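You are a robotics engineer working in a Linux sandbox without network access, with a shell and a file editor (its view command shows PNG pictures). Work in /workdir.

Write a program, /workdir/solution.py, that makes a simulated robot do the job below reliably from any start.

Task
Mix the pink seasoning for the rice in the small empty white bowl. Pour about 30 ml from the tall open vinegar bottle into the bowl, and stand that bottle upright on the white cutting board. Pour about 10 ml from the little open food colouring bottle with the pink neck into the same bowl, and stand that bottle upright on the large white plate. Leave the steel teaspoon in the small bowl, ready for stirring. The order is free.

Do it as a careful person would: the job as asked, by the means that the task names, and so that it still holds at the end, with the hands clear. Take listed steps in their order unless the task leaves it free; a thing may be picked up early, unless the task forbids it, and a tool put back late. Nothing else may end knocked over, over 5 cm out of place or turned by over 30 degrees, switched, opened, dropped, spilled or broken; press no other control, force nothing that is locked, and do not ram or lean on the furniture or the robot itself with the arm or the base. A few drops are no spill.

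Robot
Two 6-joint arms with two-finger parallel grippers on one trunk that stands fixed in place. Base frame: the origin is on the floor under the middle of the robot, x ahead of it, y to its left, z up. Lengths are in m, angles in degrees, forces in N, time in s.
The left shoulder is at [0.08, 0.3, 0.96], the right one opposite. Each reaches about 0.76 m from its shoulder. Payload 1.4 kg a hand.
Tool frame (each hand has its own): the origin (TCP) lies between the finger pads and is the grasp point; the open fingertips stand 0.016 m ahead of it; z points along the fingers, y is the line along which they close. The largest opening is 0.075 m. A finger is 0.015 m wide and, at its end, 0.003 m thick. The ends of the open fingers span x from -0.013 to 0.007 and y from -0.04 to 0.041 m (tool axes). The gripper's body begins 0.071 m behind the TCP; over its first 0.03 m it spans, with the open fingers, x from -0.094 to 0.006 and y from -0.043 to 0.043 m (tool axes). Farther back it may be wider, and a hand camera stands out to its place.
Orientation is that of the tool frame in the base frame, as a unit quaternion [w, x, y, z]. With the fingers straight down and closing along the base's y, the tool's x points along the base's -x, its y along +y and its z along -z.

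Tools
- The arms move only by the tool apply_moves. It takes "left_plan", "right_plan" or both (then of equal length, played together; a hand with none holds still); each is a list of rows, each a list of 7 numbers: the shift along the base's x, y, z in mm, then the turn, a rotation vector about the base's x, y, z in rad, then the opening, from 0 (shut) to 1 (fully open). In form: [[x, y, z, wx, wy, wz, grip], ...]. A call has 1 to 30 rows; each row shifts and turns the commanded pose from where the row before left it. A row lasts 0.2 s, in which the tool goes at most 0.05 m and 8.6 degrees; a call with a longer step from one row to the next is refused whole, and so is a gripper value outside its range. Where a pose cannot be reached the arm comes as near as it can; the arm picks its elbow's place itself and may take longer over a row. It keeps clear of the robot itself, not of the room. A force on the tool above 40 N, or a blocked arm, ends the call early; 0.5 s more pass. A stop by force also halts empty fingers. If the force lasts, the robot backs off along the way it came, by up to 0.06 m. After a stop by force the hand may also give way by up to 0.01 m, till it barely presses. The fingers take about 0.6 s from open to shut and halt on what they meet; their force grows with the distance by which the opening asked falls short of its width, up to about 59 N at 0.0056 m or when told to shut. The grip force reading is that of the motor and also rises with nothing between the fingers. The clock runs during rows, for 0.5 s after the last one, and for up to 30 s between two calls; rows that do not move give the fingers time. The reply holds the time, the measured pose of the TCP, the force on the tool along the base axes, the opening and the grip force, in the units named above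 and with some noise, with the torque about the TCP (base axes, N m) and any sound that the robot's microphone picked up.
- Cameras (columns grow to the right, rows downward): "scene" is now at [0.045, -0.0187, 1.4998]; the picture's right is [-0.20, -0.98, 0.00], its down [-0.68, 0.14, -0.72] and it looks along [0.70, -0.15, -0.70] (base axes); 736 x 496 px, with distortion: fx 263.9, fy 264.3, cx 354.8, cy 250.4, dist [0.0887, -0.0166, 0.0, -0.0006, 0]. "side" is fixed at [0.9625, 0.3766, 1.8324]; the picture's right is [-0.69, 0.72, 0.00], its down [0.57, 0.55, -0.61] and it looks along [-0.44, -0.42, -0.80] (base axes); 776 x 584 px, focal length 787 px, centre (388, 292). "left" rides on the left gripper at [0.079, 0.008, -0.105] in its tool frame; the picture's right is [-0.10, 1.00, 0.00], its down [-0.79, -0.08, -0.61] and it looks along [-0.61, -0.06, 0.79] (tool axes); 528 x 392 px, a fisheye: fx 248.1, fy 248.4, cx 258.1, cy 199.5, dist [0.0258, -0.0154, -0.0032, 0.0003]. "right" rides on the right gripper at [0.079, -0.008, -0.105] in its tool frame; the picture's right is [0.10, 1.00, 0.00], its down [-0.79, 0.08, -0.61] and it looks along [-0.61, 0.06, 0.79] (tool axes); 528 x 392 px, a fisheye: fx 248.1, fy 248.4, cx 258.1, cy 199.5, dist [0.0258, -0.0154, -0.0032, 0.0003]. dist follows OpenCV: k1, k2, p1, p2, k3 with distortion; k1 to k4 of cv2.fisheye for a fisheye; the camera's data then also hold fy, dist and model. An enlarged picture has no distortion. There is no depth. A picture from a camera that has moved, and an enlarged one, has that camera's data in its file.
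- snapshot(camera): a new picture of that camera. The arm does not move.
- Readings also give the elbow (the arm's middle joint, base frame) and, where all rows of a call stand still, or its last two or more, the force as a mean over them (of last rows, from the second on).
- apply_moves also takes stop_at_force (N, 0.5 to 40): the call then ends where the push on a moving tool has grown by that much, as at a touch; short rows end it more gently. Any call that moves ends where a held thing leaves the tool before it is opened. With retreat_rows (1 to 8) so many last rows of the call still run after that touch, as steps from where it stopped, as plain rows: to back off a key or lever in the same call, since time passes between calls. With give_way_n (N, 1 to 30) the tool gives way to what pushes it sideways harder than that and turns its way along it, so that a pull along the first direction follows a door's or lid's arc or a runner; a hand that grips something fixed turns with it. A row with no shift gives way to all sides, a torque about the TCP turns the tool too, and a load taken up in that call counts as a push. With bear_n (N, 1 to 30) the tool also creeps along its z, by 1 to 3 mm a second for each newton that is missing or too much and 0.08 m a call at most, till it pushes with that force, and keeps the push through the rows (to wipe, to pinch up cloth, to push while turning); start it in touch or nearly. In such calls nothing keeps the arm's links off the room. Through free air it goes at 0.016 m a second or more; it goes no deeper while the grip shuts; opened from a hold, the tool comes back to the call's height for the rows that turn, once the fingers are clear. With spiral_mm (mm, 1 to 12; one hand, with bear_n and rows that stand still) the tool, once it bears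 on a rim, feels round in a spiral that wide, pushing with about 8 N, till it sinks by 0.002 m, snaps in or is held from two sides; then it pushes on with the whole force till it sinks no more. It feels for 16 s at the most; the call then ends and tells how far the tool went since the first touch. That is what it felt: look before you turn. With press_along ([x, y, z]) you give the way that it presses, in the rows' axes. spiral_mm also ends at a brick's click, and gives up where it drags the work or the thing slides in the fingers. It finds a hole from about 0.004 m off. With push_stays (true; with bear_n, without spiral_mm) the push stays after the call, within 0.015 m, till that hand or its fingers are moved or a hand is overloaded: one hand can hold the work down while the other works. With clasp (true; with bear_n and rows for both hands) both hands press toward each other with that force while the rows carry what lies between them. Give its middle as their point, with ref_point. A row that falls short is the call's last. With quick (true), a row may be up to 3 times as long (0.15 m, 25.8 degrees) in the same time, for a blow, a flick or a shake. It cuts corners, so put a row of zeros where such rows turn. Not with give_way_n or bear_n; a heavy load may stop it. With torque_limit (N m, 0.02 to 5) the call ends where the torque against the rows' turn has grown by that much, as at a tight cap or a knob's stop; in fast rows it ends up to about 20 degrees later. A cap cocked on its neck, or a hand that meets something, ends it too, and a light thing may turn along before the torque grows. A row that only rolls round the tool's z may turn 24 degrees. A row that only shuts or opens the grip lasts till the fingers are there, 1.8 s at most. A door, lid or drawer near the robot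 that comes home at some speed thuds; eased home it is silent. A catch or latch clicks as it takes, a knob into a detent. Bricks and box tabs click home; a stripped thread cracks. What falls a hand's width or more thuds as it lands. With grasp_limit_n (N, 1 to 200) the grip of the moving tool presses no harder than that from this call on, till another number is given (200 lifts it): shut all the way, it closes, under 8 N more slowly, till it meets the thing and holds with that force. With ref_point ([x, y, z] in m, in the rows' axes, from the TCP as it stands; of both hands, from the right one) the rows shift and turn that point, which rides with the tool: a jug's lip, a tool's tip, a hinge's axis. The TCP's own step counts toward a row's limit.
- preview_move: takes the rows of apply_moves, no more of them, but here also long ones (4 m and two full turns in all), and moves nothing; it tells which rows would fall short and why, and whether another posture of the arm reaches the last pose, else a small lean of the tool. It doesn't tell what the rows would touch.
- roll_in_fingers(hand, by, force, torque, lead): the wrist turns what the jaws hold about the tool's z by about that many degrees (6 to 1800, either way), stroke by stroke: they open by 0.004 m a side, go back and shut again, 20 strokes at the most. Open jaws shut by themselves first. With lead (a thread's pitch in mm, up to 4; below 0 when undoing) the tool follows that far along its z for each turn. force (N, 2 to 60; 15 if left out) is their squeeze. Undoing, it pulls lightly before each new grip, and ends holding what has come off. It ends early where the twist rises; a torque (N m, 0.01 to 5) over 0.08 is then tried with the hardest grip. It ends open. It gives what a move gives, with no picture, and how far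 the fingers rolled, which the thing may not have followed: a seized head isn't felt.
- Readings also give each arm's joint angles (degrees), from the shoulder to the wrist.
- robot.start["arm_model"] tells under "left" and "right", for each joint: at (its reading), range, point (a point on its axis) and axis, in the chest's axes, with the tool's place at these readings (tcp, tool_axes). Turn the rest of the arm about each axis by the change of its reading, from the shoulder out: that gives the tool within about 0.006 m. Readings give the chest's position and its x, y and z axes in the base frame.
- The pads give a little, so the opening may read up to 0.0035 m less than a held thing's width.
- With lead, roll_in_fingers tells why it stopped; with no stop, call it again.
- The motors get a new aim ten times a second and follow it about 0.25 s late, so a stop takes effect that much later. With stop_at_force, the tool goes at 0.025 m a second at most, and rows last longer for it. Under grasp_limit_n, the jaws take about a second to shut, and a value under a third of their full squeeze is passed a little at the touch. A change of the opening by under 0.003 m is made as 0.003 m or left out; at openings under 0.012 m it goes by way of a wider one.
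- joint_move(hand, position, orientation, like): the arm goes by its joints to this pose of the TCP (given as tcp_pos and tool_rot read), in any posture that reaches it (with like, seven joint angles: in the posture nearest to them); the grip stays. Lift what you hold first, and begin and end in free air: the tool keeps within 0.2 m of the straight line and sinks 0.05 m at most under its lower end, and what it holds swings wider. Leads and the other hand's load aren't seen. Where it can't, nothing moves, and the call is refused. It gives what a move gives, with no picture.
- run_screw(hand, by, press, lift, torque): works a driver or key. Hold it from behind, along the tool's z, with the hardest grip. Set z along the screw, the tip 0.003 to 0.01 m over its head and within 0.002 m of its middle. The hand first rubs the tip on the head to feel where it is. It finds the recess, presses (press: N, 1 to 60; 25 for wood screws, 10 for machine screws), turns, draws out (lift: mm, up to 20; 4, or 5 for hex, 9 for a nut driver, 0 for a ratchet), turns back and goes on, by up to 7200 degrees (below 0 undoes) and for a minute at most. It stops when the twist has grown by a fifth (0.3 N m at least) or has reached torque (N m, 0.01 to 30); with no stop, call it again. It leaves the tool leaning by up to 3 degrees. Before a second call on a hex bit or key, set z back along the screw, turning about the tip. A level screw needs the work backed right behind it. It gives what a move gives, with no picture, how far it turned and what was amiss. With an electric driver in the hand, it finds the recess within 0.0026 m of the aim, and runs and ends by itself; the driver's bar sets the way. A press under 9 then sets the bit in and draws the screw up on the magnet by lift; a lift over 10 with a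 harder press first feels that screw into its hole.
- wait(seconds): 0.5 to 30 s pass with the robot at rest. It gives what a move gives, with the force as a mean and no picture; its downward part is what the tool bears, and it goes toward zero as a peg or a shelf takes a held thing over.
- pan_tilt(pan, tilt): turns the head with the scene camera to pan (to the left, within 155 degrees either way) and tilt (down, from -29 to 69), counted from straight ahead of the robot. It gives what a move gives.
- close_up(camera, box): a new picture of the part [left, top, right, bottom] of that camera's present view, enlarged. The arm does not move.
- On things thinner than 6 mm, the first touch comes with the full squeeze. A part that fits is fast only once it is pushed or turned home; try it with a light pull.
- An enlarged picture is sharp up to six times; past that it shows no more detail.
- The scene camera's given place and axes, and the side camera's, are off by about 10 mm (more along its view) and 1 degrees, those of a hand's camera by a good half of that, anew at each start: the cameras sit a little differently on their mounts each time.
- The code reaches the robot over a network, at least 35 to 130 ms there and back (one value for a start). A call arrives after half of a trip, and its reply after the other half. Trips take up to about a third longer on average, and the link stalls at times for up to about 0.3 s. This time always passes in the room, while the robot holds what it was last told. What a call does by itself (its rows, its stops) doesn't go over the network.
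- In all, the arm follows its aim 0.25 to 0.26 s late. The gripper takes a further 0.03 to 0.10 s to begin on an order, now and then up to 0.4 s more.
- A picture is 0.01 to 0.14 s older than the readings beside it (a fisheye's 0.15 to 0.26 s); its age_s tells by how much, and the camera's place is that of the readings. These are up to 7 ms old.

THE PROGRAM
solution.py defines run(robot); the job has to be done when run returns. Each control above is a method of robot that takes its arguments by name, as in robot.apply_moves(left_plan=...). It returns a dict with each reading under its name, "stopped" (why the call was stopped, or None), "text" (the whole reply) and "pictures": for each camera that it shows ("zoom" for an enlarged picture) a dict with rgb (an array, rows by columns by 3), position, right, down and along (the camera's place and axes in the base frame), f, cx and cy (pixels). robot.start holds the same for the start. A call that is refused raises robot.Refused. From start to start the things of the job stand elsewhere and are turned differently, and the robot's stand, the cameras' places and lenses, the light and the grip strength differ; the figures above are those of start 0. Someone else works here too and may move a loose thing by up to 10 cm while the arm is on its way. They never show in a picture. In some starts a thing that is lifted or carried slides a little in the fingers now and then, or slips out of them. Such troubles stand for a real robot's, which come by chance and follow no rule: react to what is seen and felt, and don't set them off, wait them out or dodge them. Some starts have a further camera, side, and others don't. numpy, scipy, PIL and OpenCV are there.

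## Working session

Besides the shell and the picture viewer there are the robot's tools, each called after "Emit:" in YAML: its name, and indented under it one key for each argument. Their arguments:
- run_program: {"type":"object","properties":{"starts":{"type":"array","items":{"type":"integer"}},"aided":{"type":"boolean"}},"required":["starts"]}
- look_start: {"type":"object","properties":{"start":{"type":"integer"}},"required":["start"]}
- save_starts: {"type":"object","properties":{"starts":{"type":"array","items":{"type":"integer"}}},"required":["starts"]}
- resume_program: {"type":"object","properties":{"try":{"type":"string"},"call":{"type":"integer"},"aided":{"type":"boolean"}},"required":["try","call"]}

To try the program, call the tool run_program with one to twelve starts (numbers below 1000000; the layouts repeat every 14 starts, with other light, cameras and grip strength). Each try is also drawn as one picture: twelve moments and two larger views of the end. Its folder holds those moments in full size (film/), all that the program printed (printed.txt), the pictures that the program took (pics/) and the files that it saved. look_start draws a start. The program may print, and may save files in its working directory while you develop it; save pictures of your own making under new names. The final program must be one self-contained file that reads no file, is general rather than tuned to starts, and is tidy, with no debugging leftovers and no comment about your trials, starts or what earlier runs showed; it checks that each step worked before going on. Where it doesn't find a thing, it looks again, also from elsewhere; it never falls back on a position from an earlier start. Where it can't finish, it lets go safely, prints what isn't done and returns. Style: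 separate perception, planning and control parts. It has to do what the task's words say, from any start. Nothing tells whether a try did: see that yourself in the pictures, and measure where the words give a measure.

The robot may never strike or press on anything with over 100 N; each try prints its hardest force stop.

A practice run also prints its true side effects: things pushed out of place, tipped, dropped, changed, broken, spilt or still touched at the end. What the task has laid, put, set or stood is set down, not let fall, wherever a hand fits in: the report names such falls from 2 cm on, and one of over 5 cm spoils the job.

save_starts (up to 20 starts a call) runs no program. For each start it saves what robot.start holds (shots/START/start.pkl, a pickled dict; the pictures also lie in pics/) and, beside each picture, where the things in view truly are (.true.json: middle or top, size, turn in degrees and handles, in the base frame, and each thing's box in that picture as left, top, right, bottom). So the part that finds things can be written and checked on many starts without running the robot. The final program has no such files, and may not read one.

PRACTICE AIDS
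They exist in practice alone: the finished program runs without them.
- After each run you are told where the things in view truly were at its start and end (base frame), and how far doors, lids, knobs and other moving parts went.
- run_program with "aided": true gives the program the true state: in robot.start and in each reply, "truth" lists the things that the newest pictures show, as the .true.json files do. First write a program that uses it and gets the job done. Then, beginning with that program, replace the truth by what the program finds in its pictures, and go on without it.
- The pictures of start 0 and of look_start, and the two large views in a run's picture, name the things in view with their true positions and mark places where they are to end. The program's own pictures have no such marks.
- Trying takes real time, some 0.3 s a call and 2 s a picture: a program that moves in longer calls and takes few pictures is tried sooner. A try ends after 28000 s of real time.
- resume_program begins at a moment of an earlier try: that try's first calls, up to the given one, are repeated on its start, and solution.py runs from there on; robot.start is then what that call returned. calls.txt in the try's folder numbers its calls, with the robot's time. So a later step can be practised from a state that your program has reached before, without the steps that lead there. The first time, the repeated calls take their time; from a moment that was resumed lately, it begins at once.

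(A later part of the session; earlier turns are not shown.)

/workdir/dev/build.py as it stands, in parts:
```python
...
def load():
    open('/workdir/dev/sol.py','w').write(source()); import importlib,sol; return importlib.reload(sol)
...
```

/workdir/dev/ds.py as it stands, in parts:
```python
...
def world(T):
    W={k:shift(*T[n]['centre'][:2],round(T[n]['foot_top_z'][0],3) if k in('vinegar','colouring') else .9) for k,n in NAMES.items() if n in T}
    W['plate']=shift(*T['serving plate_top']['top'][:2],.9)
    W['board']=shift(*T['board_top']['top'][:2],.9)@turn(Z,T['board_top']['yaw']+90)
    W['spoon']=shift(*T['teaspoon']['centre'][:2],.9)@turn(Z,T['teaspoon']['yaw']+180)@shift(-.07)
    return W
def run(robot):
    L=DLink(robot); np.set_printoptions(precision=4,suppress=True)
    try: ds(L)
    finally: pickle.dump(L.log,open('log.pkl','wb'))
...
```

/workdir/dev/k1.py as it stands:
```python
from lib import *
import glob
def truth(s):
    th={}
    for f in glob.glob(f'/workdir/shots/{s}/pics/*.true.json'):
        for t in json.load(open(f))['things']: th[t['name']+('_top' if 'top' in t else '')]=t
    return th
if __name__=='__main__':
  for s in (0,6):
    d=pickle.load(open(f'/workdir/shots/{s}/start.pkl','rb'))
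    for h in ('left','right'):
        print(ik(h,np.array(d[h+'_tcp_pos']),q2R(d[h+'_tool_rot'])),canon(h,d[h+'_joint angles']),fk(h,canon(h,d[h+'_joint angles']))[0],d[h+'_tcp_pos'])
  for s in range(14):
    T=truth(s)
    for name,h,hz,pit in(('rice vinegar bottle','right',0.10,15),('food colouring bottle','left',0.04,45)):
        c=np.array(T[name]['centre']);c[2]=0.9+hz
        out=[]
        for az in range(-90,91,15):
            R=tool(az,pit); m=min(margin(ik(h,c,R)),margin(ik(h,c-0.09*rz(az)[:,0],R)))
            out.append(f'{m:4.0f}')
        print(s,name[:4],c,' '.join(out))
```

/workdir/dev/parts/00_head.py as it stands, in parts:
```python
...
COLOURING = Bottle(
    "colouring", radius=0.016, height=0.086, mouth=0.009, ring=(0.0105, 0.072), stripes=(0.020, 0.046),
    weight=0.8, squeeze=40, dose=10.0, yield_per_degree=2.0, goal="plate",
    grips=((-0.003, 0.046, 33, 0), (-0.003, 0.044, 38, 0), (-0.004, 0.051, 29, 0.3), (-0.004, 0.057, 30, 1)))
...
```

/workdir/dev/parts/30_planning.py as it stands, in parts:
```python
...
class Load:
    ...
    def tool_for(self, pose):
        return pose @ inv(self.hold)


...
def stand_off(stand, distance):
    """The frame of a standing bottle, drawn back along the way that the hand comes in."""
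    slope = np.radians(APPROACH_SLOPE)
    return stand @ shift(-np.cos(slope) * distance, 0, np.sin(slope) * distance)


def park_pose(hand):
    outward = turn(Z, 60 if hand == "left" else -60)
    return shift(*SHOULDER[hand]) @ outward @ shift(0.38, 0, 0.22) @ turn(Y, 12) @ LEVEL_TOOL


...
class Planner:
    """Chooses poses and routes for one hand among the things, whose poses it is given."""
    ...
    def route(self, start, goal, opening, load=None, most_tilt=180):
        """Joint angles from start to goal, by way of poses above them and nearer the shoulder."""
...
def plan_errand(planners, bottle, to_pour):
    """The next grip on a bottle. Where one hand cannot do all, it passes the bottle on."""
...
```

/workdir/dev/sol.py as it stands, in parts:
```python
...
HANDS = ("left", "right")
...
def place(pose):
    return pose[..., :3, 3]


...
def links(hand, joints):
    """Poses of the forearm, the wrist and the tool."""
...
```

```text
 lifted [  1.8   0.8 -17.2   0.6   1.4  -0.1] 0.055 ([0.688, -0.27, 1.005], 2, 0.905)
 lifted [ 1.3 -0.6 -0.5  0.1  0.1  0. ] 0.055 ([0.687, -0.27, 1.021], 1, 0.921)
 rest [-0.6  0.1 -0.7 -0.2  0.3  0.3] 0.055 ([0.56, -0.246, 1.031], 58, 0.951) [ 0.563  -0.2492  1.0321]
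 hover [ 0.8 -0.2  2.1 -0.2 -0.5  0.5] ([0.748, -0.133, 1.035], 0, 0.936) [ 0.7485 -0.1224  0.911 ]
 touch True [ 5.5  1.6 12.2  0.6 -2.9  0.3] ([0.754, -0.131, 1.011], 2, 0.911)
 unloaded [ 3.1  1.4  0.4 -0.1 -1.1  0.1] ([0.751, -0.132, 1.01], 1, 0.911)
 released [ 3.4  0.3  0.6 -0.  -1.   0.1] ([0.751, -0.133, 1.01], 0, 0.911)
spoon right 1.7316572180277185
 touch True [-0.2  0.9 11.6  0.3 -0.3 -0. ] [-0.0002  0.0009  0.0076]
 grip 0.0019 {'name': 'teaspoon', 'centre': [0.422, -0.033, 0.911], 'size': [0.14, 0.029, 0.014], 'yaw': -106.0, 'tilt': 87, 'foot_top_z': [0.89, 0.932], 'handles': [[0.427, -0.014, 0.909]]}
 lifted 0.0019 {'name': 'teaspoon', 'centre': [0.416, -0.036, 0.969], 'size': [0.14, 0.029, 0.014], 'yaw': -106.0, 'tilt': 88, 'foot_top_z': [0.947, 0.991], 'handles': [[0.421, -0.018, 0.967]]}
 over {'name': 'teaspoon', 'centre': [0.597, -0.13, 1.017], 'size': [0.14, 0.029, 0.014], 'yaw': -174.0, 'tilt': 93, 'foot_top_z': [0.961, 1.074], 'handles': [[0.611, -0.128, 1.03]]} [ 0.5937 -0.1298  1.025 ]
 down [ 3.1  1.2  3.6  0.  -0.7 -0.1] {'name': 'teaspoon', 'centre': [0.599, -0.129, 0.958], 'size': [0.14, 0.029, 0.014], 'yaw': -174.0, 'tilt': 93, 'foot_top_z': [0.901, 1.015], 'handles': [[0.614, -0.127, 0.971]]}
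 free {'name': 'teaspoon', 'centre': [0.596, -0.126, 0.95], 'size': [0.14, 0.029, 0.014], 'yaw': -175.0, 'tilt': 36, 'foot_top_z': [0.902, 0.997], 'handles': [[0.612, -0.125, 0.961]]}
{'name': 'teaspoon', 'centre': [0.596, -0.126, 0.949], 'size': [0.14, 0.029, 0.014], 'yaw': -175.0, 'tilt': 36, 'foot_top_z': [0.903, 0.996], 'handles': [[0.612, -0.125, 0.961]]} {'name': 'small rice bowl', 'centre': [0.563, -0.138, 0.93], 'size': [0.118, 0.115, 0.061], 'yaw': 70.0, 'tilt': 0, 'foot_top_z': [0.9, 0.961]}

start 8: the program ran to its end; ended at 174 s after 132 calls; force stops 0; side effects: none; picture: runs/013_start8/film.png
truly, at the start (base frame, m): rice vinegar bottle middle [0.44, -0.178, 0.999], turned -157.0 degrees; small rice bowl middle [0.524, -0.049, 0.93], turned 66.0 degrees; board top [0.765, 0.03, 0.911], turned -88.0 degrees; food colouring bottle middle [0.584, 0.116, 0.943], turned 26.0 degrees; serving plate top [0.468, 0.379, 0.906], turned -95.0 degrees; teaspoon middle [0.41, -0.05, 0.907], turned -90.0 degrees; vinegar cap middle [0.5, -0.35, 0.908], turned -90.0 degrees; serving plate middle [0.468, 0.379, 0.91], turned -95.0 degrees; right unit drawer middle [0.577, -0.25, 0.78], slid to 0.0 (shut 0.0, open 0.475); colouring cap middle [0.6, 0.38, 0.908], turned -90.0 degrees; right middle cupboard door middle [0.379, 0.226, 0.51], turned to 0.0 degrees (shut 0.0, open 108.0)
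truly, at the end (base frame, m): rice vinegar bottle middle [0.711, 0.128, 1.01], turned -135.0 degrees; small rice bowl middle [0.524, -0.049, 0.93], turned 66.0 degrees; board top [0.765, 0.03, 0.911], turned -89.0 degrees; food colouring bottle middle [0.465, 0.379, 0.949], turned 54.0 degrees; serving plate top [0.468, 0.379, 0.906], turned -95.0 degrees; teaspoon middle [0.553, -0.027, 0.95], turned -139.0 degrees; serving plate middle [0.468, 0.379, 0.91], turned -95.0 degrees
truly, parts that move: right unit drawer slides from 0 (shut) to 475 (open) mm: 0 at the start, 0 to 0 on the way, 0 at the end; right middle cupboard door turns from 0 (shut) to 108 (open) degrees: 0 at the start, 0 to 0 on the way, 0 at the end
([0.465, 0.381, 0.95], 3, 0.906)
 unloaded [ 3.6  1.2  4.3  0.2 -1.3 -0. ] ([0.464, 0.381, 0.95], 2, 0.906)
 released [ 2.   0.4  2.6 -0.  -0.8  0. ] ([0.465, 0.379, 0.949], 0, 0.906)
vinegar left 1.8574566636786392 True
 st [-1.3  2.8 -5.2  1.1  1.2  0.2]
 settled [-0.2 -1.5  2.5 -0.6 -0.1  0. ]
 st [-3.9  0.5 -1.8  0.   0.3  0.2]
 settled [-0.3 -0.8  1.5 -0.2 -0.2  0.1]
 st [-1.2 -0.4  0.7  0.1  0.2 -0.1]
 settled [-1.2 -0.4  0.7  0.1  0.2 -0.1]
 grip 0.0574 ([0.44, -0.179, 0.999], 1, 0.9)
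 lifted [ 3.5 -2.  -9.5  0.5 -0.2  0.3] 0.0574 ([0.442, -0.182, 1.016], 1, 0.916)
 lifted [ 2.7 -0.6  0.8  0.1 -0.2 -0.1] 0.0574 ([0.44, -0.182, 1.026], 1, 0.927)
 rest [ 0.8 -1.   1.6 -0.  -0.2 -0.4] 0.0574 ([0.559, 0.049, 1.031], 59, 0.948) [0.5608 0.0549 1.0321]
 hover [ 0.7  1.3  1.4  0.2 -0.4 -0.6] ([0.705, 0.13, 1.043], 0, 0.944) [0.7055 0.128  0.911 ]
 touch True [ 4.3  0.3 14.4 -0.3 -2.2 -0.5] ([0.708, 0.129, 1.011], 2, 0.91)
 unloaded [ 4.1  0.1  2.1 -0.3 -1.5 -0.3] ([0.709, 0.129, 1.011], 2, 0.911)
 released [ 1.8  1.3 -7.1  0.1  0.2 -0.3] ([0.712, 0.128, 1.01], 0, 0.911)
spoon right 2.707314143362466
 touch True [-0.2  0.4 11.   0.3 -0.3  0.2] [-0.0002  0.0004  0.007 ]
 grip 0.0059 {'name': 'teaspoon', 'centre': [0.405, -0.049, 0.907], 'size': [0.14, 0.029, 0.014], 'yaw': -88.0, 'tilt': 21, 'foot_top_z': [0.895, 0.92], 'handles': [[0.405, -0.03, 0.907]]}
 lifted 0.0059 {'name': 'teaspoon', 'centre': [0.408, -0.047, 0.969], 'size': [0.14, 0.029, 0.014], 'yaw': -88.0, 'tilt': 22, 'foot_top_z': [0.955, 0.982], 'handles': [[0.408, -0.028, 0.969]]}
 over {'name': 'teaspoon', 'centre': [0.553, -0.027, 1.019], 'size': [0.14, 0.029, 0.014], 'yaw': -138.0, 'tilt': 58, 'foot_top_z': [0.956, 1.082], 'handles': [[0.562, -0.019, 1.034]]} [ 0.5492 -0.0297  1.025 ]
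 down [ 2.4  1.   6.7  0.4 -1.  -0.1] {'name': 'teaspoon', 'centre': [0.556, -0.027, 0.963], 'size': [0.14, 0.029, 0.014], 'yaw': -139.0, 'tilt': 58, 'foot_top_z': [0.9, 1.026], 'handles': [[0.565, -0.018, 0.978]]}
 free {'name': 'teaspoon', 'centre': [0.553, -0.027, 0.95], 'size': [0.14, 0.029, 0.014], 'yaw': -139.0, 'tilt': 36, 'foot_top_z': [0.902, 0.997], 'handles': [[0.565, -0.017, 0.961]]}
{'name': 'teaspoon', 'centre': [0.553, -0.027, 0.95], 'size': [0.14, 0.029, 0.014], 'yaw': -139.0, 'tilt': 36, 'foot_top_z': [0.902, 0.997], 'handles': [[0.565, -0.017, 0.961]]} {'name': 'small rice bowl', 'centre': [0.524, -0.049, 0.93], 'size': [0.118, 0.115, 0.061], 'yaw': 66.0, 'tilt': 0, 'foot_top_z': [0.9, 0.961]}

start 9: the program ran to its end; ended at 172 s after 131 calls; force stops 0; side effects: none; picture: runs/013_start9/film.png
truly, at the start (base frame, m): rice vinegar bottle middle [0.558, -0.1, 0.999], turned 16.0 degrees; small rice bowl middle [0.519, 0.055, 0.93], turned 121.0 degrees; board top [0.765, 0.03, 0.911], turned -88.0 degrees; food colouring bottle middle [0.391, 0.064, 0.943], turned -163.0 degrees; serving plate top [0.52, 0.27, 0.906], turned -90.0 degrees; teaspoon middle [0.418, -0.108, 0.907], turned 81.0 degrees; serving plate middle [0.52, 0.27, 0.91], turned -90.0 degrees; vinegar cap middle [0.5, -0.35, 0.908], turned -90.0 degrees; right unit drawer middle [0.577, -0.25, 0.78], slid to 0.0 (shut 0.0, open 0.475); colouring cap middle [0.6, 0.38, 0.908], turned -90.0 degrees; right middle cupboard door middle [0.379, 0.226, 0.51], turned to 0.0 degrees (shut 0.0, open 108.0)
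truly, at the end (base frame, m): rice vinegar bottle middle [0.716, -0.073, 1.01], turned -18.0 degrees; small rice bowl middle [0.519, 0.055, 0.93], turned 121.0 degrees; board top [0.765, 0.03, 0.911], turned -89.0 degrees; food colouring bottle middle [0.525, 0.269, 0.949], turned -140.0 degrees; serving plate top [0.52, 0.27, 0.906], turned -90.0 degrees; teaspoon middle [0.537, 0.029, 0.95], turned 121.0 degrees
truly, parts that move: right unit drawer slides from 0 (shut) to 475 (open) mm: 0 at the start, 0 to 0 on the way, 0 at the end; right middle cupboard door turns from 0 (shut) to 108 (open) degrees: 0 at the start, 0 to 0 on the way, 0 at the end; lunch box catch turns from 0 (shut) to 100 (open) degrees: 0 at the start, 0 to 0 on the way, 0 at the end
] ([0.525, 0.268, 0.949], 1, 0.906)
 unloaded [ 6.1 -0.1  4.1 -0.4 -1.2  0.1] ([0.524, 0.268, 0.949], 1, 0.906)
 released [ 1.9  0.4  0.5 -0.3  0.   0. ] ([0.525, 0.269, 0.949], 0, 0.906)
vinegar right 2.334513353027761 True
 st [-1.6 -1.2  0.1  0.1  0.  -0.5]
 settled [-1.6 -1.2  0.1  0.1  0.  -0.5]
 st [-3.  -2.7 -0.6 -0.   0.2  0.2]
 settled [ 0.1  0.   0.6 -0.1 -0.2  0. ]
 st [-1.2  0.6 -0.1 -0.2 -0.1 -0. ]
 settled [-1.2  0.6 -0.1 -0.2 -0.1 -0. ]
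 grip 0.0554 ([0.557, -0.099, 1.0], 2, 0.899)
 lifted [ 1.1  3.  -9.2  0.1  1.2  0.4] 0.0554 ([0.56, -0.099, 1.016], 2, 0.916)
 lifted [ 1.5  1.   0.   0.1 -0.  -0.2] 0.0554 ([0.56, -0.101, 1.026], 2, 0.926)
 rest [ 1.5  0.7  3.6  0.2 -0.6  0.2] 0.0554 ([0.552, -0.046, 1.04], 63, 0.969) [ 0.5558 -0.0489  1.0321]
 hover [ 1.   0.2  1.7 -0.3 -0.3 -0.1] ([0.708, -0.07, 1.039], 3, 0.938) [ 0.7125 -0.0719  0.911 ]
 touch True [ 6.4  2.8 12.4  0.6 -2.9 -0. ] ([0.713, -0.068, 1.011], 4, 0.91)
 unloaded [ 5.3  2.2  1.5  0.6 -1.8 -0.2] ([0.712, -0.068, 1.011], 3, 0.91)
 released [ 4.   1.7 -2.2  0.2 -1.  -0.2] ([0.716, -0.073, 1.01], 0, 0.911)
spoon right 3.532267372084807
 touch True [-0.4  0.3 11.4  0.1 -0.5  0.2] [-0.0004  0.0003  0.0034]
 grip 0.0018 {'name': 'teaspoon', 'centre': [0.418, -0.105, 0.912], 'size': [0.14, 0.029, 0.014], 'yaw': 75.0, 'tilt': 88, 'foot_top_z': [0.889, 0.935], 'handles': [[0.413, -0.123, 0.91]]}
 lifted 0.0018 {'name': 'teaspoon', 'centre': [0.418, -0.105, 0.963], 'size': [0.14, 0.029, 0.014], 'yaw': 75.0, 'tilt': 88, 'foot_top_z': [0.941, 0.985], 'handles': [[0.414, -0.124, 0.961]]}
 over {'name': 'teaspoon', 'centre': [0.531, 0.037, 1.028], 'size': [0.14, 0.029, 0.014], 'yaw': 121.0, 'tilt': 116, 'foot_top_z': [0.97, 1.087], 'handles': [[0.538, 0.025, 1.041]]} [0.5353 0.028  1.0251]
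 down [ 0.4  0.3  0.7 -0.   0.2  0.2] {'name': 'teaspoon', 'centre': [0.532, 0.036, 0.965], 'size': [0.14, 0.029, 0.014], 'yaw': 121.0, 'tilt': 116, 'foot_top_z': [0.907, 1.023], 'handles': [[0.539, 0.024, 0.978]]}
 free {'name': 'teaspoon', 'centre': [0.537, 0.029, 0.95], 'size': [0.14, 0.029, 0.014], 'yaw': 121.0, 'tilt': 121, 'foot_top_z': [0.901, 0.999], 'handles': [[0.546, 0.015, 0.96]]}
{'name': 'teaspoon', 'centre': [0.537, 0.029, 0.95], 'size': [0.14, 0.029, 0.014], 'yaw': 121.0, 'tilt': 121, 'foot_top_z': [0.901, 0.999], 'handles': [[0.546, 0.015, 0.96]]} {'name': 'small rice bowl', 'centre': [0.519, 0.055, 0.93], 'size': [0.118, 0.115, 0.061], 'yaw': 121.0, 'tilt': 0, 'foot_top_z': [0.9, 0.961]}

start 10: the program ran to its end; ended at 165 s after 133 calls; force stops 0; side effects: none; picture: runs/013_start10/film.png
truly, at the start (base frame, m): rice vinegar bottle middle [0.528, -0.256, 0.999], turned -111.0 degrees; small rice bowl middle [0.6, -0.107, 0.93], turned 179.0 degrees; board top [0.815, -0.02, 0.911], turned -88.0 degrees; food colouring bottle middle [0.512, 0.001, 0.943], turned 116.0 degrees; serving plate top [0.464, 0.208, 0.906], turned -1.0 degrees; teaspoon middle [0.441, -0.05, 0.907], turned 101.0 degrees; serving plate middle [0.464, 0.208, 0.91], turned -1.0 degrees; vinegar cap middle [0.55, -0.4, 0.908], turned -90.0 degrees; right unit drawer middle [0.627, -0.3, 0.78], slid to 0.0 (shut 0.0, open 0.475); colouring cap middle [0.65, 0.33, 0.908], turned -90.0 degrees; right middle cupboard door middle [0.429, 0.176, 0.51], turned to 0.0 degrees (shut 0.0, open 108.0)
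truly, at the end (base frame, m): rice vinegar bottle middle [0.743, -0.117, 1.01], turned -74.0 degrees; small rice bowl middle [0.6, -0.107, 0.93], turned 179.0 degrees; board top [0.815, -0.02, 0.911], turned -88.0 degrees; food colouring bottle middle [0.456, 0.2, 0.949], turned 154.0 degrees; serving plate top [0.464, 0.208, 0.906], turned -1.0 degrees; teaspoon middle [0.63, -0.12, 0.949], turned 168.0 degrees
truly, parts that move: right unit drawer slides from 0 (shut) to 475 (open) mm: 0 at the start, 0 to 0 on the way, 0 at the end; right middle cupboard door turns from 0 (shut) to 108 (open) degrees: 0 at the start, 0 to 0 on the way, 0 at the end; lunch box catch turns from 0 (shut) to 100 (open) degrees: 0 at the start, 0 to 0 on the way, 0 at the end
[0.459, 0.198, 0.95], 4, 0.906)
 unloaded [ 2.   5.2  4.6  1.1 -0.9  0.5] ([0.458, 0.198, 0.95], 4, 0.906)
 released [ 0.6  3.6  1.8  0.5 -0.4  0.3] ([0.456, 0.2, 0.949], 0, 0.906)
vinegar right 5.02232574578993 True
 st [ -2.1   0.9 -10.4  -0.    1.4   0.1]
 settled [-0.5 -1.  -1.  -0.3 -0.1 -0.2]
 st [-2.9 -0.3 -0.1 -0.4  0.   0.2]
 settled [-2.9 -0.3 -0.1 -0.4  0.   0.2]
 st [-3.7 -0.7  0.9 -0.4  0.   0.2]
 settled [-0.6 -0.3  0.3 -0.4  0.   0.2]
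 grip 0.056 ([0.529, -0.26, 1.0], 4, 0.899)
 lifted [ 3.4 -0.7 -1.4 -0.6 -0.6 -0.3] 0.056 ([0.529, -0.257, 1.023], 5, 0.921)
 lifted [ 0.6  0.6  0.2  0.3 -0.  -0.2] 0.056 ([0.527, -0.255, 1.025], 6, 0.922)
 rest [ 0.2  1.1  0.9 -0.1  0.   0.2] 0.056 ([0.59, -0.217, 1.029], 57, 0.942) [ 0.5976 -0.2174  1.0321]
 hover [ 0.1 -0.1  0.8 -0.3 -0.2 -0.1] ([0.745, -0.126, 1.035], 6, 0.932) [ 0.7485 -0.1224  0.911 ]
 touch True [ 5.3  1.2 11.3  0.2 -2.3 -0.1] ([0.751, -0.125, 1.012], 5, 0.91)
 unloaded [ 4.2  1.1  1.4 -0.2 -0.8 -0.2] ([0.749, -0.125, 1.012], 6, 0.909)
 released [ 3.   2.4 -1.  -0.2 -0.   0. ] ([0.743, -0.117, 1.01], 0, 0.911)
spoon right 3.2120430594919704
 touch True [-0.6 -0.  12.8  0.2 -0.6  0.3] [-0.0006 -0.      0.0048]
 grip 0.0016 {'name': 'teaspoon', 'centre': [0.445, -0.049, 0.913], 'size': [0.14, 0.029, 0.014], 'yaw': 107.0, 'tilt': 85, 'foot_top_z': [0.89, 0.937], 'handles': [[0.45, -0.067, 0.911]]}
 lifted 0.0016 {'name': 'teaspoon', 'centre': [0.442, -0.051, 0.977], 'size': [0.14, 0.029, 0.014], 'yaw': 106.0, 'tilt': 85, 'foot_top_z': [0.954, 1.0], 'handles': [[0.447, -0.069, 0.974]]}
 over {'name': 'teaspoon', 'centre': [0.626, -0.113, 1.01], 'size': [0.14, 0.029, 0.014], 'yaw': 174.0, 'tilt': 85, 'foot_top_z': [0.949, 1.071], 'handles': [[0.639, -0.115, 1.024]]} [ 0.6307 -0.115   1.025 ]
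 down [ 2.6 -0.6  9.7  0.2 -1.2 -0.4] {'name': 'teaspoon', 'centre': [0.627, -0.115, 0.961], 'size': [0.14, 0.029, 0.014], 'yaw': 173.0, 'tilt': 85, 'foot_top_z': [0.901, 1.021], 'handles': [[0.64, -0.117, 0.975]]}
 free {'name': 'teaspoon', 'centre': [0.63, -0.12, 0.949], 'size': [0.14, 0.029, 0.014], 'yaw': 168.0, 'tilt': 37, 'foot_top_z': [0.901, 0.998], 'handles': [[0.646, -0.123, 0.96]]}
{'name': 'teaspoon', 'centre': [0.63, -0.12, 0.949], 'size': [0.14, 0.029, 0.014], 'yaw': 168.0, 'tilt': 37, 'foot_top_z': [0.901, 0.998], 'handles': [[0.646, -0.123, 0.96]]} {'name': 'small rice bowl', 'centre': [0.6, -0.107, 0.93], 'size': [0.118, 0.115, 0.061], 'yaw': 179.0, 'tilt': 0, 'foot_top_z': [0.9, 0.961]}

start 11: the program ran to its end; ended at 181 s after 139 calls; force stops 0; side effects: none; picture: runs/013_start11/film.png
truly, at the start (base frame, m): rice vinegar bottle middle [0.574, -0.292, 0.999], turned 67.0 degrees; small rice bowl middle [0.528, 0.059, 0.93], turned 39.0 degrees; board top [0.765, 0.08, 0.911], turned -88.0 degrees; food colouring bottle middle [0.383, 0.19, 0.943], turned -17.0 degrees; serving plate top [0.52, 0.32, 0.906], turned -90.0 degrees; teaspoon middle [0.39, 0.041, 0.907], turned 111.0 degrees; vinegar cap middle [0.5, -0.3, 0.908], turned -90.0 degrees; serving plate middle [0.52, 0.32, 0.91], turned -90.0 degrees; right unit drawer middle [0.577, -0.2, 0.78], slid to 0.0 (shut 0.0, open 0.475); colouring cap middle [0.6, 0.43, 0.908], turned -90.0 degrees; right middle cupboard door middle [0.379, 0.276, 0.51], turned to 0.0 degrees (shut 0.0, open 108.0)
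truly, at the end (base frame, m): rice vinegar bottle middle [0.698, -0.051, 1.01], turned 113.0 degrees; small rice bowl middle [0.528, 0.059, 0.93], turned 39.0 degrees; board top [0.765, 0.08, 0.911], turned -88.0 degrees; food colouring bottle middle [0.527, 0.323, 0.949], turned -3.0 degrees; serving plate top [0.52, 0.32, 0.906], turned -90.0 degrees; teaspoon middle [0.555, 0.042, 0.948], turned 137.0 degrees; vinegar cap middle [0.5, -0.3, 0.908], turned -90.0 degrees
truly, parts that move: right unit drawer slides from 0 (shut) to 475 (open) mm: 0 at the start, 0 to 0 on the way, 0 at the end; right middle cupboard door turns from 0 (shut) to 108 (open) degrees: 0 at the start, 0 to 0 on the way, 0 at the end; lunch box catch turns from 0 (shut) to 100 (open) degrees: 0 at the start, 0 to 0 on the way, 0 at the end; lunch box lid turns from 0 (shut) to 105 (open) degrees: -0 at the start, -0 to -0 on the way, -0 at the end
 unloaded [ 6.5  1.4  4.   0.3 -2.4  0.4] ([0.525, 0.321, 0.95], 3, 0.906)
 released [ 2.6  1.  -0.4  0.3 -1.1  0.4] ([0.527, 0.323, 0.949], 0, 0.906)
vinegar right 3.052814992759737 True
 st [-4.3 -0.7 -4.  -0.1  0.5 -0.4]
 settled [-0.1  0.   0.   0.1 -0.1  0.4]
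 st [-1.   1.5  1.4  0.2  0.   0.3]
 settled [-1.   1.5  1.4  0.2  0.   0.3]
 st [-0.7  1.3  1.7  0.2 -0.1  0.2]
 settled [-0.7  1.3  1.7  0.2 -0.1  0.2]
 grip 0.0558 ([0.575, -0.288, 1.0], 3, 0.9)
 lifted [ 7.5  0.9 17.3  0.8 -4.2  0.1] 0.0549 ([0.579, -0.288, 1.0], 4, 0.899)
 lifted [ 5.3  1.  15.8  0.6 -3.1  0. ] 0.0549 ([0.577, -0.289, 1.0], 4, 0.899)
 rest [-0.8 -1.8 -1.2 -0.2 -0.   0. ] 0.0549 ([0.57, -0.078, 1.007], 63, 0.926) [ 0.5648 -0.0449  1.0321]
 hover [ 3.6 -0.8 23.2  1.5 -3.   0.4] ([0.699, -0.038, 1.012], 7, 0.909) [ 0.6985 -0.0224  0.911 ]
 touch True [13.8  5.6 59.1  4.2 -9.3  0.2] ([0.71, -0.032, 1.012], 13, 0.907)
 unloaded [ 8.9  3.5  1.5  0.8 -1.8 -0.2] ([0.699, -0.037, 1.012], 8, 0.908)
 released [  5.2  -3.3 -23.9  -1.7   2.4  -0.8] ([0.7, -0.05, 1.01], 1, 0.911)
spoon left 1.7072367301319848
MOVED spoon
spoon left 1.987110149276297
 touch True [ 0.1 -0.4 14.4 -0.5 -0.8 -0.2] [ 0.0001 -0.0004 -0.0016]
 grip 0.0015 {'name': 'teaspoon', 'centre': [0.385, 0.104, 0.912], 'size': [0.14, 0.029, 0.014], 'yaw': 105.0, 'tilt': 88, 'foot_top_z': [0.89, 0.935], 'handles': [[0.39, 0.086, 0.91]]}
 lifted 0.0015 {'name': 'teaspoon', 'centre': [0.389, 0.11, 0.963], 'size': [0.14, 0.029, 0.014], 'yaw': 106.0, 'tilt': 88, 'foot_top_z': [0.938, 0.988], 'handles': [[0.395, 0.092, 0.96]]}
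 over {'name': 'teaspoon', 'centre': [0.538, 0.045, 1.035], 'size': [0.14, 0.029, 0.014], 'yaw': 135.0, 'tilt': 96, 'foot_top_z': [0.977, 1.094], 'handles': [[0.548, 0.035, 1.049]]} [0.5555 0.0431 1.025 ]
 down [ 3.  -2.6  6.  -0.1 -0.1 -0.2] {'name': 'teaspoon', 'centre': [0.544, 0.043, 0.979], 'size': [0.14, 0.029, 0.014], 'yaw': 135.0, 'tilt': 96, 'foot_top_z': [0.921, 1.037], 'handles': [[0.554, 0.033, 0.992]]}
 free {'name': 'teaspoon', 'centre': [0.555, 0.042, 0.948], 'size': [0.14, 0.029, 0.014], 'yaw': 137.0, 'tilt': 36, 'foot_top_z': [0.901, 0.996], 'handles': [[0.567, 0.031, 0.959]]}
{'name': 'teaspoon', 'centre': [0.555, 0.042, 0.948], 'size': [0.14, 0.029, 0.014], 'yaw': 137.0, 'tilt': 36, 'foot_top_z': [0.901, 0.996], 'handles': [[0.567, 0.031, 0.959]]} {'name': 'small rice bowl', 'centre': [0.528, 0.059, 0.93], 'size': [0.118, 0.115, 0.061], 'yaw': 39.0, 'tilt': 0, 'foot_top_z': [0.9, 0.961]}

start 12: the program ran to its end; ended at 167 s after 134 calls; force stops 0; side effects: none; picture: runs/013_start12/film.png
truly, at the start (base frame, m): rice vinegar bottle middle [0.55, -0.15, 0.999], turned 102.0 degrees; small rice bowl middle [0.595, -0.03, 0.93], turned 105.0 degrees; board top [0.815, -0.02, 0.911], turned -88.0 degrees; food colouring bottle middle [0.473, 0.054, 0.943], turned 7.0 degrees; serving plate top [0.487, 0.229, 0.906], turned -104.0 degrees; teaspoon middle [0.409, -0.114, 0.907], turned 89.0 degrees; serving plate middle [0.487, 0.229, 0.91], turned -104.0 degrees; vinegar cap middle [0.55, -0.4, 0.908], turned -90.0 degrees; right unit drawer middle [0.627, -0.3, 0.78], slid to 0.0 (shut 0.0, open 0.475); colouring cap middle [0.65, 0.33, 0.908], turned -90.0 degrees; right middle cupboard door middle [0.429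, 0.176, 0.51], turned to 0.0 degrees (shut 0.0, open 108.0)
truly, at the end (base frame, m): rice vinegar bottle middle [0.755, -0.121, 1.01], turned 72.0 degrees; small rice bowl middle [0.595, -0.03, 0.93], turned 105.0 degrees; board top [0.815, -0.02, 0.911], turned -89.0 degrees; food colouring bottle middle [0.487, 0.229, 0.949], turned 39.0 degrees; serving plate top [0.487, 0.229, 0.906], turned -104.0 degrees; teaspoon middle [0.601, 0.004, 0.95], turned -99.0 degrees
truly, parts that move: right unit drawer slides from 0 (shut) to 475 (open) mm: 0 at the start, 0 to 0 on the way, 0 at the end; right middle cupboard door turns from 0 (shut) to 108 (open) degrees: 0 at the start, 0 to 0 on the way, 0 at the end; lunch box catch turns from 0 (shut) to 100 (open) degrees: 0 at the start, 0 to 0 on the way, 0 at the end
.8 -2.1  0.2] ([0.487, 0.229, 0.949], 0, 0.906)
 unloaded [ 4.7  1.2  4.4 -0.6 -1.7  0.3] ([0.487, 0.229, 0.949], 0, 0.906)
 released [-0.2  1.5 -1.  -0.3  0.2  0.2] ([0.487, 0.229, 0.949], 0, 0.906)
vinegar right 3.5730046629371195 True
 st [ 0.2 -1.8  3.6  0.  -0.1 -0.4]
 settled [-0.5 -0.2  1.1  0.  -0.1 -0.2]
 st [-3.2  0.  -4.6 -0.2  0.6  0.3]
 settled [-0.1  0.1 -0.7  0.1 -0.2  0.2]
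 st [-0.  -0.8 -0.4  0.1 -0.   0.3]
 settled [-0.  -0.8 -0.4  0.1 -0.   0.3]
 grip 0.0568 ([0.551, -0.151, 0.999], 1, 0.9)
 lifted [ 3.2  0.3 -4.8  0.1 -0.   0.3] 0.0568 ([0.554, -0.15, 1.022], 1, 0.922)
 lifted [ 1.2  0.3  2.  -0.1 -0.4 -0.3] 0.0568 ([0.552, -0.15, 1.029], 1, 0.929)
 rest [ 0.8  0.3  3.2  0.3 -0.7  0.1] 0.0568 ([0.607, -0.137, 1.031], 60, 0.953) [ 0.6076 -0.1404  1.0321]
 hover [ 1.1 -0.8 -0.4 -0.2 -0.3  0.2] ([0.751, -0.122, 1.035], 1, 0.935) [ 0.7485 -0.1224  0.911 ]
 touch True [ 3.8 -0.7 13.1  0.1 -1.8 -0. ] ([0.753, -0.121, 1.01], 1, 0.911)
 unloaded [ 4.2 -0.7  2.   0.4 -1.1 -0.2] ([0.754, -0.122, 1.01], 1, 0.911)
 released [ 4.1 -0.3  2.5  0.3 -1.2  0.1] ([0.755, -0.121, 1.01], 0, 0.911)
spoon right 3.6017480997344533
 touch True [ 1.8  1.  12.3  0.3 -0.6 -0.1] [0.0018 0.001  0.0003]
 grip 0.0064 {'name': 'teaspoon', 'centre': [0.408, -0.114, 0.907], 'size': [0.14, 0.029, 0.014], 'yaw': 88.0, 'tilt': 0, 'foot_top_z': [0.9, 0.914], 'handles': [[0.408, -0.133, 0.907]]}
 lifted 0.0064 {'name': 'teaspoon', 'centre': [0.41, -0.114, 0.964], 'size': [0.14, 0.029, 0.014], 'yaw': 88.0, 'tilt': 0, 'foot_top_z': [0.956, 0.972], 'handles': [[0.409, -0.134, 0.964]]}
 over {'name': 'teaspoon', 'centre': [0.601, 0.0, 1.021], 'size': [0.14, 0.029, 0.014], 'yaw': -98.0, 'tilt': 56, 'foot_top_z': [0.959, 1.083], 'handles': [[0.603, 0.013, 1.036]]} [0.5996 0.0013 1.0251]
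 down [-0.   0.4  4.9  0.4 -0.6  0.1] {'name': 'teaspoon', 'centre': [0.599, 0.0, 0.962], 'size': [0.14, 0.029, 0.014], 'yaw': -98.0, 'tilt': 56, 'foot_top_z': [0.9, 1.024], 'handles': [[0.601, 0.012, 0.977]]}
 free {'name': 'teaspoon', 'centre': [0.601, 0.004, 0.95], 'size': [0.14, 0.029, 0.014], 'yaw': -99.0, 'tilt': 37, 'foot_top_z': [0.901, 0.998], 'handles': [[0.603, 0.02, 0.961]]}
{'name': 'teaspoon', 'centre': [0.601, 0.004, 0.95], 'size': [0.14, 0.029, 0.014], 'yaw': -99.0, 'tilt': 37, 'foot_top_z': [0.901, 0.998], 'handles': [[0.603, 0.02, 0.961]]} {'name': 'small rice bowl', 'centre': [0.595, -0.03, 0.93], 'size': [0.118, 0.115, 0.061], 'yaw': 105.0, 'tilt': 0, 'foot_top_z': [0.9, 0.961]}

start 13: the program ran to its end; ended at 164 s after 131 calls; force stops 0; side effects: none; picture: runs/013_start13/film.png
truly, at the start (base frame, m): rice vinegar bottle middle [0.384, -0.239, 0.999], turned 55.0 degrees; small rice bowl middle [0.527, -0.084, 0.93], turned -21.0 degrees; board top [0.765, 0.03, 0.911], turned -88.0 degrees; food colouring bottle middle [0.574, 0.077, 0.943], turned 134.0 degrees; serving plate top [0.52, 0.27, 0.906], turned -90.0 degrees; teaspoon middle [0.392, -0.083, 0.907], turned 90.0 degrees; vinegar cap middle [0.5, -0.35, 0.908], turned -90.0 degrees; serving plate middle [0.52, 0.27, 0.91], turned -90.0 degrees; colouring cap middle [0.6, 0.38, 0.908], turned -90.0 degrees; right unit drawer middle [0.577, -0.25, 0.78], slid to 0.0 (shut 0.0, open 0.475); right middle cupboard door middle [0.379, 0.226, 0.51], turned to 0.0 degrees (shut 0.0, open 108.0)
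truly, at the end (base frame, m): rice vinegar bottle middle [0.713, 0.131, 1.01], turned 110.0 degrees; small rice bowl middle [0.527, -0.084, 0.93], turned -21.0 degrees; board top [0.765, 0.03, 0.911], turned -88.0 degrees; food colouring bottle middle [0.517, 0.271, 0.949], turned 140.0 degrees; serving plate top [0.52, 0.27, 0.906], turned -90.0 degrees; teaspoon middle [0.544, -0.114, 0.949], turned 111.0 degrees
truly, parts that move: right unit drawer slides from 0 (shut) to 475 (open) mm: 0 at the start, 0 to 0 on the way, 0 at the end; right middle cupboard door turns from 0 (shut) to 108 (open) degrees: 0 at the start, 0 to 0 on the way, 0 at the end
.7  0.2] ([0.516, 0.27, 0.95], 3, 0.906)
 unloaded [ 6.9 -0.7  4.1 -0.3 -1.3  0.3] ([0.515, 0.27, 0.95], 3, 0.906)
 released [ 4.3  0.3  1.2 -0.4 -0.2  0.3] ([0.517, 0.271, 0.949], 0, 0.906)
vinegar left 2.0832042587297646 True
 st [ 0.2  3.8 -7.8  1.4  1.2  0.4]
 settled [ 0.5  0.8 -2.6  0.3  0.6  0.2]
 st [-4.2 -0.8 -2.9 -0.2  0.5  0.2]
 settled [ 0.5 -0.5  2.6  0.  -0.2 -0.1]
 st [ 0.1 -0.6  2.  -0.1 -0.  -0.1]
 settled [ 0.1 -0.6  2.  -0.1 -0.  -0.1]
 grip 0.0554 ([0.389, -0.235, 0.999], 1, 0.9)
 lifted [ 2.  -4.9 -4.9 -0.3  0.  -0.3] 0.0554 ([0.392, -0.237, 1.016], 1, 0.917)
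 lifted [ 1.3 -0.   3.9 -0.3 -0.3  0.3] 0.0554 ([0.392, -0.232, 1.026], 1, 0.926)
 rest [ 0.4  1.1  1.3  0.  -0.6  0.5] 0.0551 ([0.561, 0.017, 1.029], 60, 0.946) [0.5638 0.0199 1.0321]
 hover [ 0.5  1.5 -1.2  0.1 -0.  -0.1] ([0.708, 0.131, 1.034], 1, 0.935) [0.7055 0.128  0.911 ]
 touch True [ 4.6 -0.5 12.7 -0.5 -1.5 -0.3] ([0.712, 0.129, 1.01], 1, 0.911)
 unloaded [ 4.9  0.1  1.9 -0.3 -0.7  0. ] ([0.712, 0.129, 1.01], 1, 0.911)
 released [ 5.   0.2  2.3 -0.4 -0.8 -0. ] ([0.713, 0.131, 1.01], 0, 0.911)
spoon right 2.549327547777457
 touch True [ 0.4  1.5 12.3  0.4 -0.5 -0.1] [0.0004 0.0015 0.0003]
 grip 0.006 {'name': 'teaspoon', 'centre': [0.385, -0.082, 0.907], 'size': [0.14, 0.029, 0.014], 'yaw': 85.0, 'tilt': 13, 'foot_top_z': [0.897, 0.918], 'handles': [[0.384, -0.102, 0.907]]}
 lifted 0.006 {'name': 'teaspoon', 'centre': [0.387, -0.082, 0.957], 'size': [0.14, 0.029, 0.014], 'yaw': 86.0, 'tilt': 13, 'foot_top_z': [0.946, 0.969], 'handles': [[0.385, -0.102, 0.957]]}
 over {'name': 'teaspoon', 'centre': [0.542, -0.109, 1.026], 'size': [0.14, 0.029, 0.014], 'yaw': 110.0, 'tilt': 63, 'foot_top_z': [0.963, 1.089], 'handles': [[0.547, -0.121, 1.04]]} [ 0.5432 -0.1113  1.025 ]
 down [-0.3  1.1 -0.5  0.1  0.2  0.1] {'name': 'teaspoon', 'centre': [0.542, -0.111, 0.962], 'size': [0.14, 0.029, 0.014], 'yaw': 110.0, 'tilt': 63, 'foot_top_z': [0.899, 1.025], 'handles': [[0.547, -0.122, 0.977]]}
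 free {'name': 'teaspoon', 'centre': [0.544, -0.114, 0.949], 'size': [0.14, 0.029, 0.014], 'yaw': 111.0, 'tilt': 36, 'foot_top_z': [0.902, 0.996], 'handles': [[0.55, -0.129, 0.96]]}
{'name': 'teaspoon', 'centre': [0.544, -0.114, 0.949], 'size': [0.14, 0.029, 0.014], 'yaw': 111.0, 'tilt': 36, 'foot_top_z': [0.902, 0.996], 'handles': [[0.55, -0.129, 0.96]]} {'name': 'small rice bowl', 'centre': [0.527, -0.084, 0.93], 'size': [0.118, 0.115, 0.061], 'yaw': -21.0, 'tilt': 0, 'foot_top_z': [0.9, 0.961]}
```

```bash
cd /workdir; head -8 runs/013_start6/printed.txt | cut -c1-200; cat dev/show.py dev/mont.py; sed -n 15,36p runs/013_start6/calls.txt | cut -c1-160
```

```text
colouring left 2.882566928545971 True
 st [ 35.6  20.2 -69.2   2.3 -12.6   3.8]
 settled [ -9.8  -8.7 -12.4  -1.2   3.   -1.2]
 st [-11.1  -2.6  -6.7  -1.1   2.4  -1. ]
 settled [ 1.1 -1.3  0.2  0.  -0.3  0.1]
 st [ 0.8  0.3  2.5  0.4 -0.5 -0.2]
 settled [ 0.8  0.3  2.5  0.4 -0.5 -0.2]
 grip 0.0309 ([0.565, 0.078, 0.943], 2, 0.9)
import sys,re
from lib import *
from mont import mont
def show(run,pat,cols,scale=1,cam=None,kind=None,out='../view/a.png',sl=slice(None)):
    L=pickle.load(open(f'../runs/{run}/log.pkl','rb')); ims=[];lab=[]
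    for i,e in enumerate(L):
        if e['pics'] and re.search(pat,e['tag']+'|'+e['name'][0]+'|'+e['args'].get('camera','')):
            ims.append(list(e['pics'].values())[0]['rgb']); lab.append(f"{i} {e['tag']} {e['args'].get('camera')} t={e['state']['time']}")
    mont(ims[sl],out,cols,scale,lab[sl]); print(len(ims))
if __name__=='__main__':
    show(sys.argv[1],sys.argv[2],int(sys.argv[3]),float(sys.argv[4]),out='../view/'+(sys.argv[5] if len(sys.argv)>5 else 'a')+'.png',sl=eval('np.s_['+sys.argv[6]+']') if len(sys.argv)>6 else slice(None))
import sys
from PIL import Image, ImageDraw
def mont(files, out, cols=2, scale=1.0, labels=None):
    ims=[Image.open(f).convert('RGB') if isinstance(f,str) else Image.fromarray(f) for f in files]
    if scale!=1: ims=[i.resize((int(i.width*scale),int(i.height*scale)),Image.LANCZOS) for i in ims]
    w=max(i.width for i in ims); h=max(i.height for i in ims)
    rows=(len(ims)+cols-1)//cols
    M=Image.new('RGB',(w*cols,h*rows))
    for k,i in enumerate(ims):
        M.paste(i,((k%cols)*w,(k//cols)*h))
        t=labels[k] if labels else (files[k][-28:] if isinstance(files[k],str) else str(k))
        ImageDraw.Draw(M).text(((k%cols)*w+3,(k//cols)*h+3),t,fill=(255,0,0))
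    M.save(out)
if __name__=='__main__':
    mont(sys.argv[4:],sys.argv[1],int(sys.argv[2]),float(sys.argv[3]))
15 16.8 s apply_moves
16 16.8 s snapshot
17 16.9 s close_up
18 18.2 s apply_moves
19 19.3 s wait
20 19.4 s close_up
21 21.3 s apply_moves
22 25.8 s apply_moves
23 26.5 s apply_moves
24 27.7 s apply_moves
25 28.8 s apply_moves
26 28.9 s close_up
27 28.9 s close_up
28 29.0 s close_up
29 30.8 s apply_moves
30 32.0 s apply_moves
31 33.0 s apply_moves
32 33.0 s close_up
33 35.4 s apply_moves
34 35.4 s snapshot
35 37.9 s apply_moves
36 38.9 s wait
```

View /workdir/runs/013_start6/film.png

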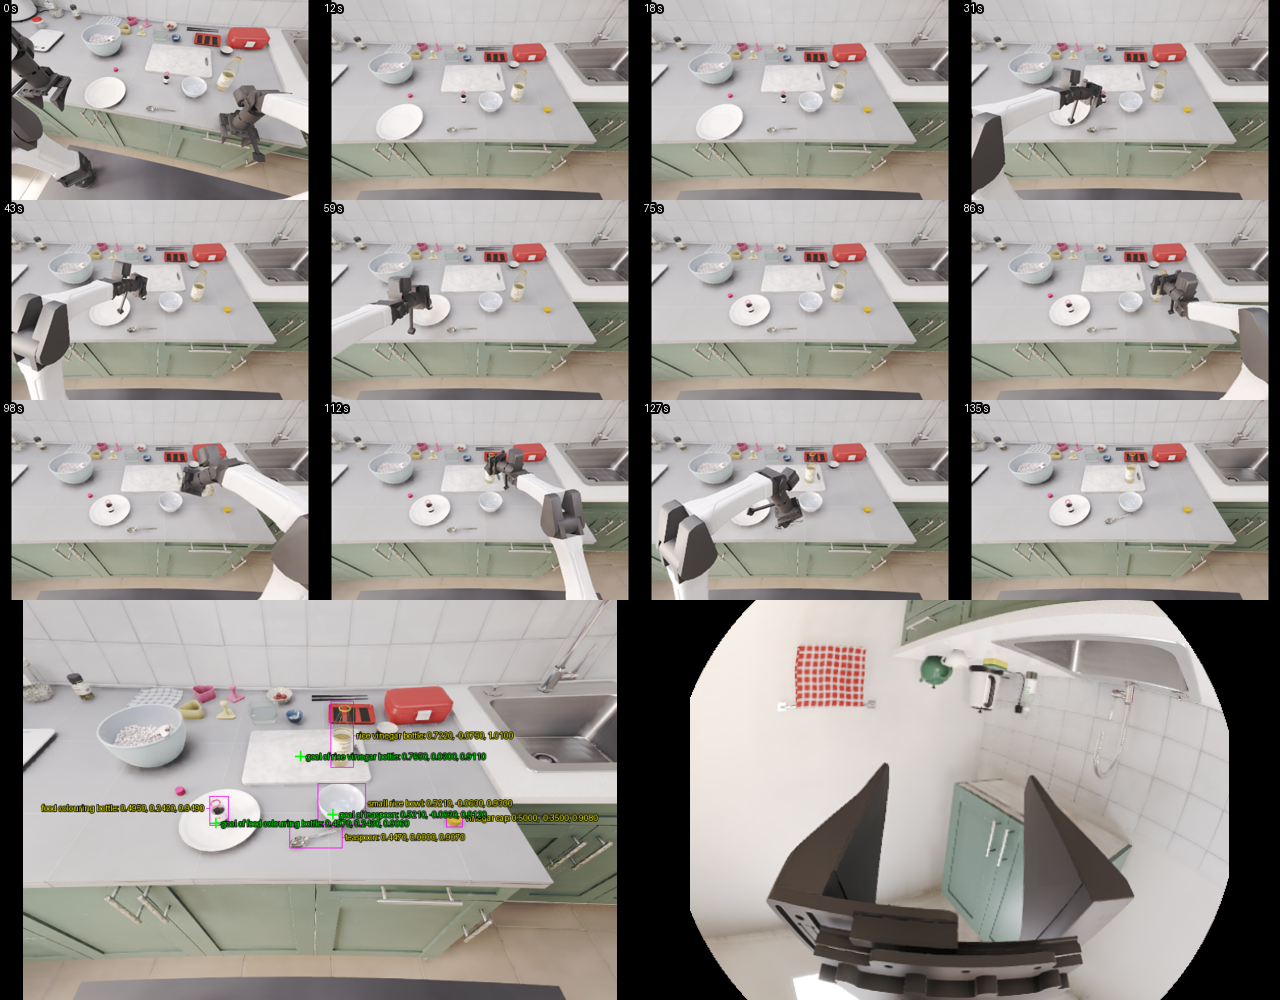

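```bash
cd /workdir/dev; cat build.py p1.py | head -60; cat > q1.py <<'E'
import pickle,numpy as np,build
S=build.load(); globals().update(vars(S))
np.set_printoptions(precision=3,suppress=True,linewidth=170)
src=open('ds.py').read().split('def run(')[0]; exec(src)
L=pickle.load(open('../runs/013_start6/log.pkl','rb'))
for e in L[:12]: print(e['tag'],e['state']['time'],e['state']['left_joint angles'],e['state']['left_tcp_pos'],e['T']['serving plate_top']['top'])
W=world(L[1]['T']); eye=np.array([.043,0,1.494])
P={h:Planner(h,W,eye) for h in HANDS}
e=plan_errand(P,COLOURING,True); goal=e.load.tool_for(stand_off(e.stand,.13))
c=P['left'].route(park_pose('left'),goal,e.load.opening); print(c); print(place(links('left',c)[2]))
E
python3 q1.py
```

```text
import glob,sys
def source(extra=()):
    s=''.join(open(f).read() for f in sorted(glob.glob('/workdir/dev/parts/*.py')))
    return s.rstrip()+'\n'+''.join('\n'+open('/workdir/dev/'+e).read() for e in extra)
def load():
    open('/workdir/dev/sol.py','w').write(source()); import importlib,sol; return importlib.reload(sol)
if __name__=='__main__': open('/workdir/solution.py','w').write(source(sys.argv[1:]))
import build,time,sys; S=build.load(); from sol import *
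from k1 import truth
def world(T):
    W={}
    for k,n in(('vinegar','rice vinegar bottle'),('colouring','food colouring bottle'),('bowl','small rice bowl'),('yellow cap','vinegar cap'),('pink cap','colouring cap')):
        if n in T: W[k]=shift(*T[n]['centre'][:2],.9)
    W['plate']=shift(*T['serving plate_top']['top'][:2],.9)
    W['board']=shift(*T['board_top']['top'][:2],.9)@turn(Z,T['board_top']['yaw']+90)
    W['spoon']=shift(*T['teaspoon']['centre'][:2],.9)@turn(Z,T['teaspoon']['yaw']+180)@shift(-.07)
    return W
EYE=np.array([.043,0,1.494])
if __name__=='__main__':
  for s in range(14):
    T=truth(s); W=world(T); t=time.time(); print(s)
    for B in(COLOURING,VINEGAR):
        P={h:Planner(h,W,EYE) for h in HANDS}
        for h in HANDS:
            o=[]
            for p,L in zip([g[2] for g in B.grips],bottle_loads(B)):
                pass; c,pr=P[h].pour(B,L); k,st=P[h].pick(L); o.append(f'p{p}: {k:.1f}@{heading(st[:3,0]):.0f} {c:.1f}({pr.toward:.0f},{pr.twist},{pr.above*1000:.0f},{np.hypot(pr.dx,pr.dy)*1000:.0f}) {P[h].put(B,L)[0]:.1f}')
            if B is COLOURING or h=='right' and s%3==0: print('    ',B.name[:3],h[0],' | '.join(o))
        W=dict(W); W[B.name]=W[B.goal]@shift(z=.006)
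    print('    spoon',[round(float(Planner(h,W|{'spoon':W['spoon']@shift(.07)@turn(Z,a)@shift(-.07)},EYE).take_spoon()[0]),1) for a in(0,) for h in HANDS],round(time.time()-t,1))
wide 12.3 [-59.3, -25.1, 0.0, 141.1, -13.9, 90.6, -0.2] [0.2525, 0.6277, 1.052] [0.428, 0.366, 0.906]
survey 12.3 [-59.3, -25.1, 0.0, 141.1, -13.9, 90.6, -0.2] [0.2525, 0.6277, 1.052] [0.428, 0.366, 0.906]
survey 12.3 [-59.3, -25.1, 0.0, 141.1, -13.9, 90.6, -0.2] [0.2525, 0.6277, 1.052] [0.428, 0.366, 0.906]
cal0 13.4 [-59.3, -25.1, 0.0, 141.1, -13.9, 90.6, -0.2] [0.2525, 0.6277, 1.052] [0.428, 0.366, 0.906]
cal1 13.4 [-59.3, -25.1, 0.0, 141.1, -13.9, 90.6, -0.2] [0.2525, 0.6277, 1.052] [0.428, 0.366, 0.906]
cal2 15.7 [-59.3, -25.1, 0.0, 141.3, -14.2, 90.7, 0.0] [0.2526, 0.6278, 1.0519] [0.428, 0.366, 0.906]
cal0 16.8 [-59.3, -25.1, 0.0, 141.3, -14.2, 90.7, 0.0] [0.2526, 0.6278, 1.0519] [0.428, 0.366, 0.906]
cal1 16.8 [-59.3, -25.1, 0.0, 141.3, -14.2, 90.7, 0.0] [0.2526, 0.6278, 1.0519] [0.428, 0.366, 0.906]
cal2 19.3 [-59.3, -25.2, 0.0, 141.3, -14.2, 90.7, 0.0] [0.2526, 0.6278, 1.0519] [0.428, 0.366, 0.906]
at colouring 28.8 [15.3, 1.1, 0.0, 113.3, 12.9, 69.4, -11.5] [0.4634, 0.1372, 1.0025] [0.497, 0.243, 0.906]
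at colouring 28.8 [15.3, 1.1, 0.0, 113.3, 12.9, 69.4, -11.5] [0.4634, 0.1372, 1.0025] [0.497, 0.243, 0.906]
station0.13 28.8 [15.3, 1.1, 0.0, 113.3, 12.9, 69.4, -11.5] [0.4634, 0.1372, 1.0025] [0.497, 0.243, 0.906]
[[ 60.    -24.067 111.255  14.813   0.     -0.   ]
 [ 60.    -24.067 111.255  14.813   0.     -0.   ]
 [-14.599   0.554 112.097  12.531 -19.048  12.957]
 [-14.599   0.554 112.097  12.531 -19.048  12.957]]
[[0.25  0.629 1.18 ]
 [0.25  0.629 1.18 ]
 [0.473 0.146 1.015]
 [0.473 0.146 1.015]]
```

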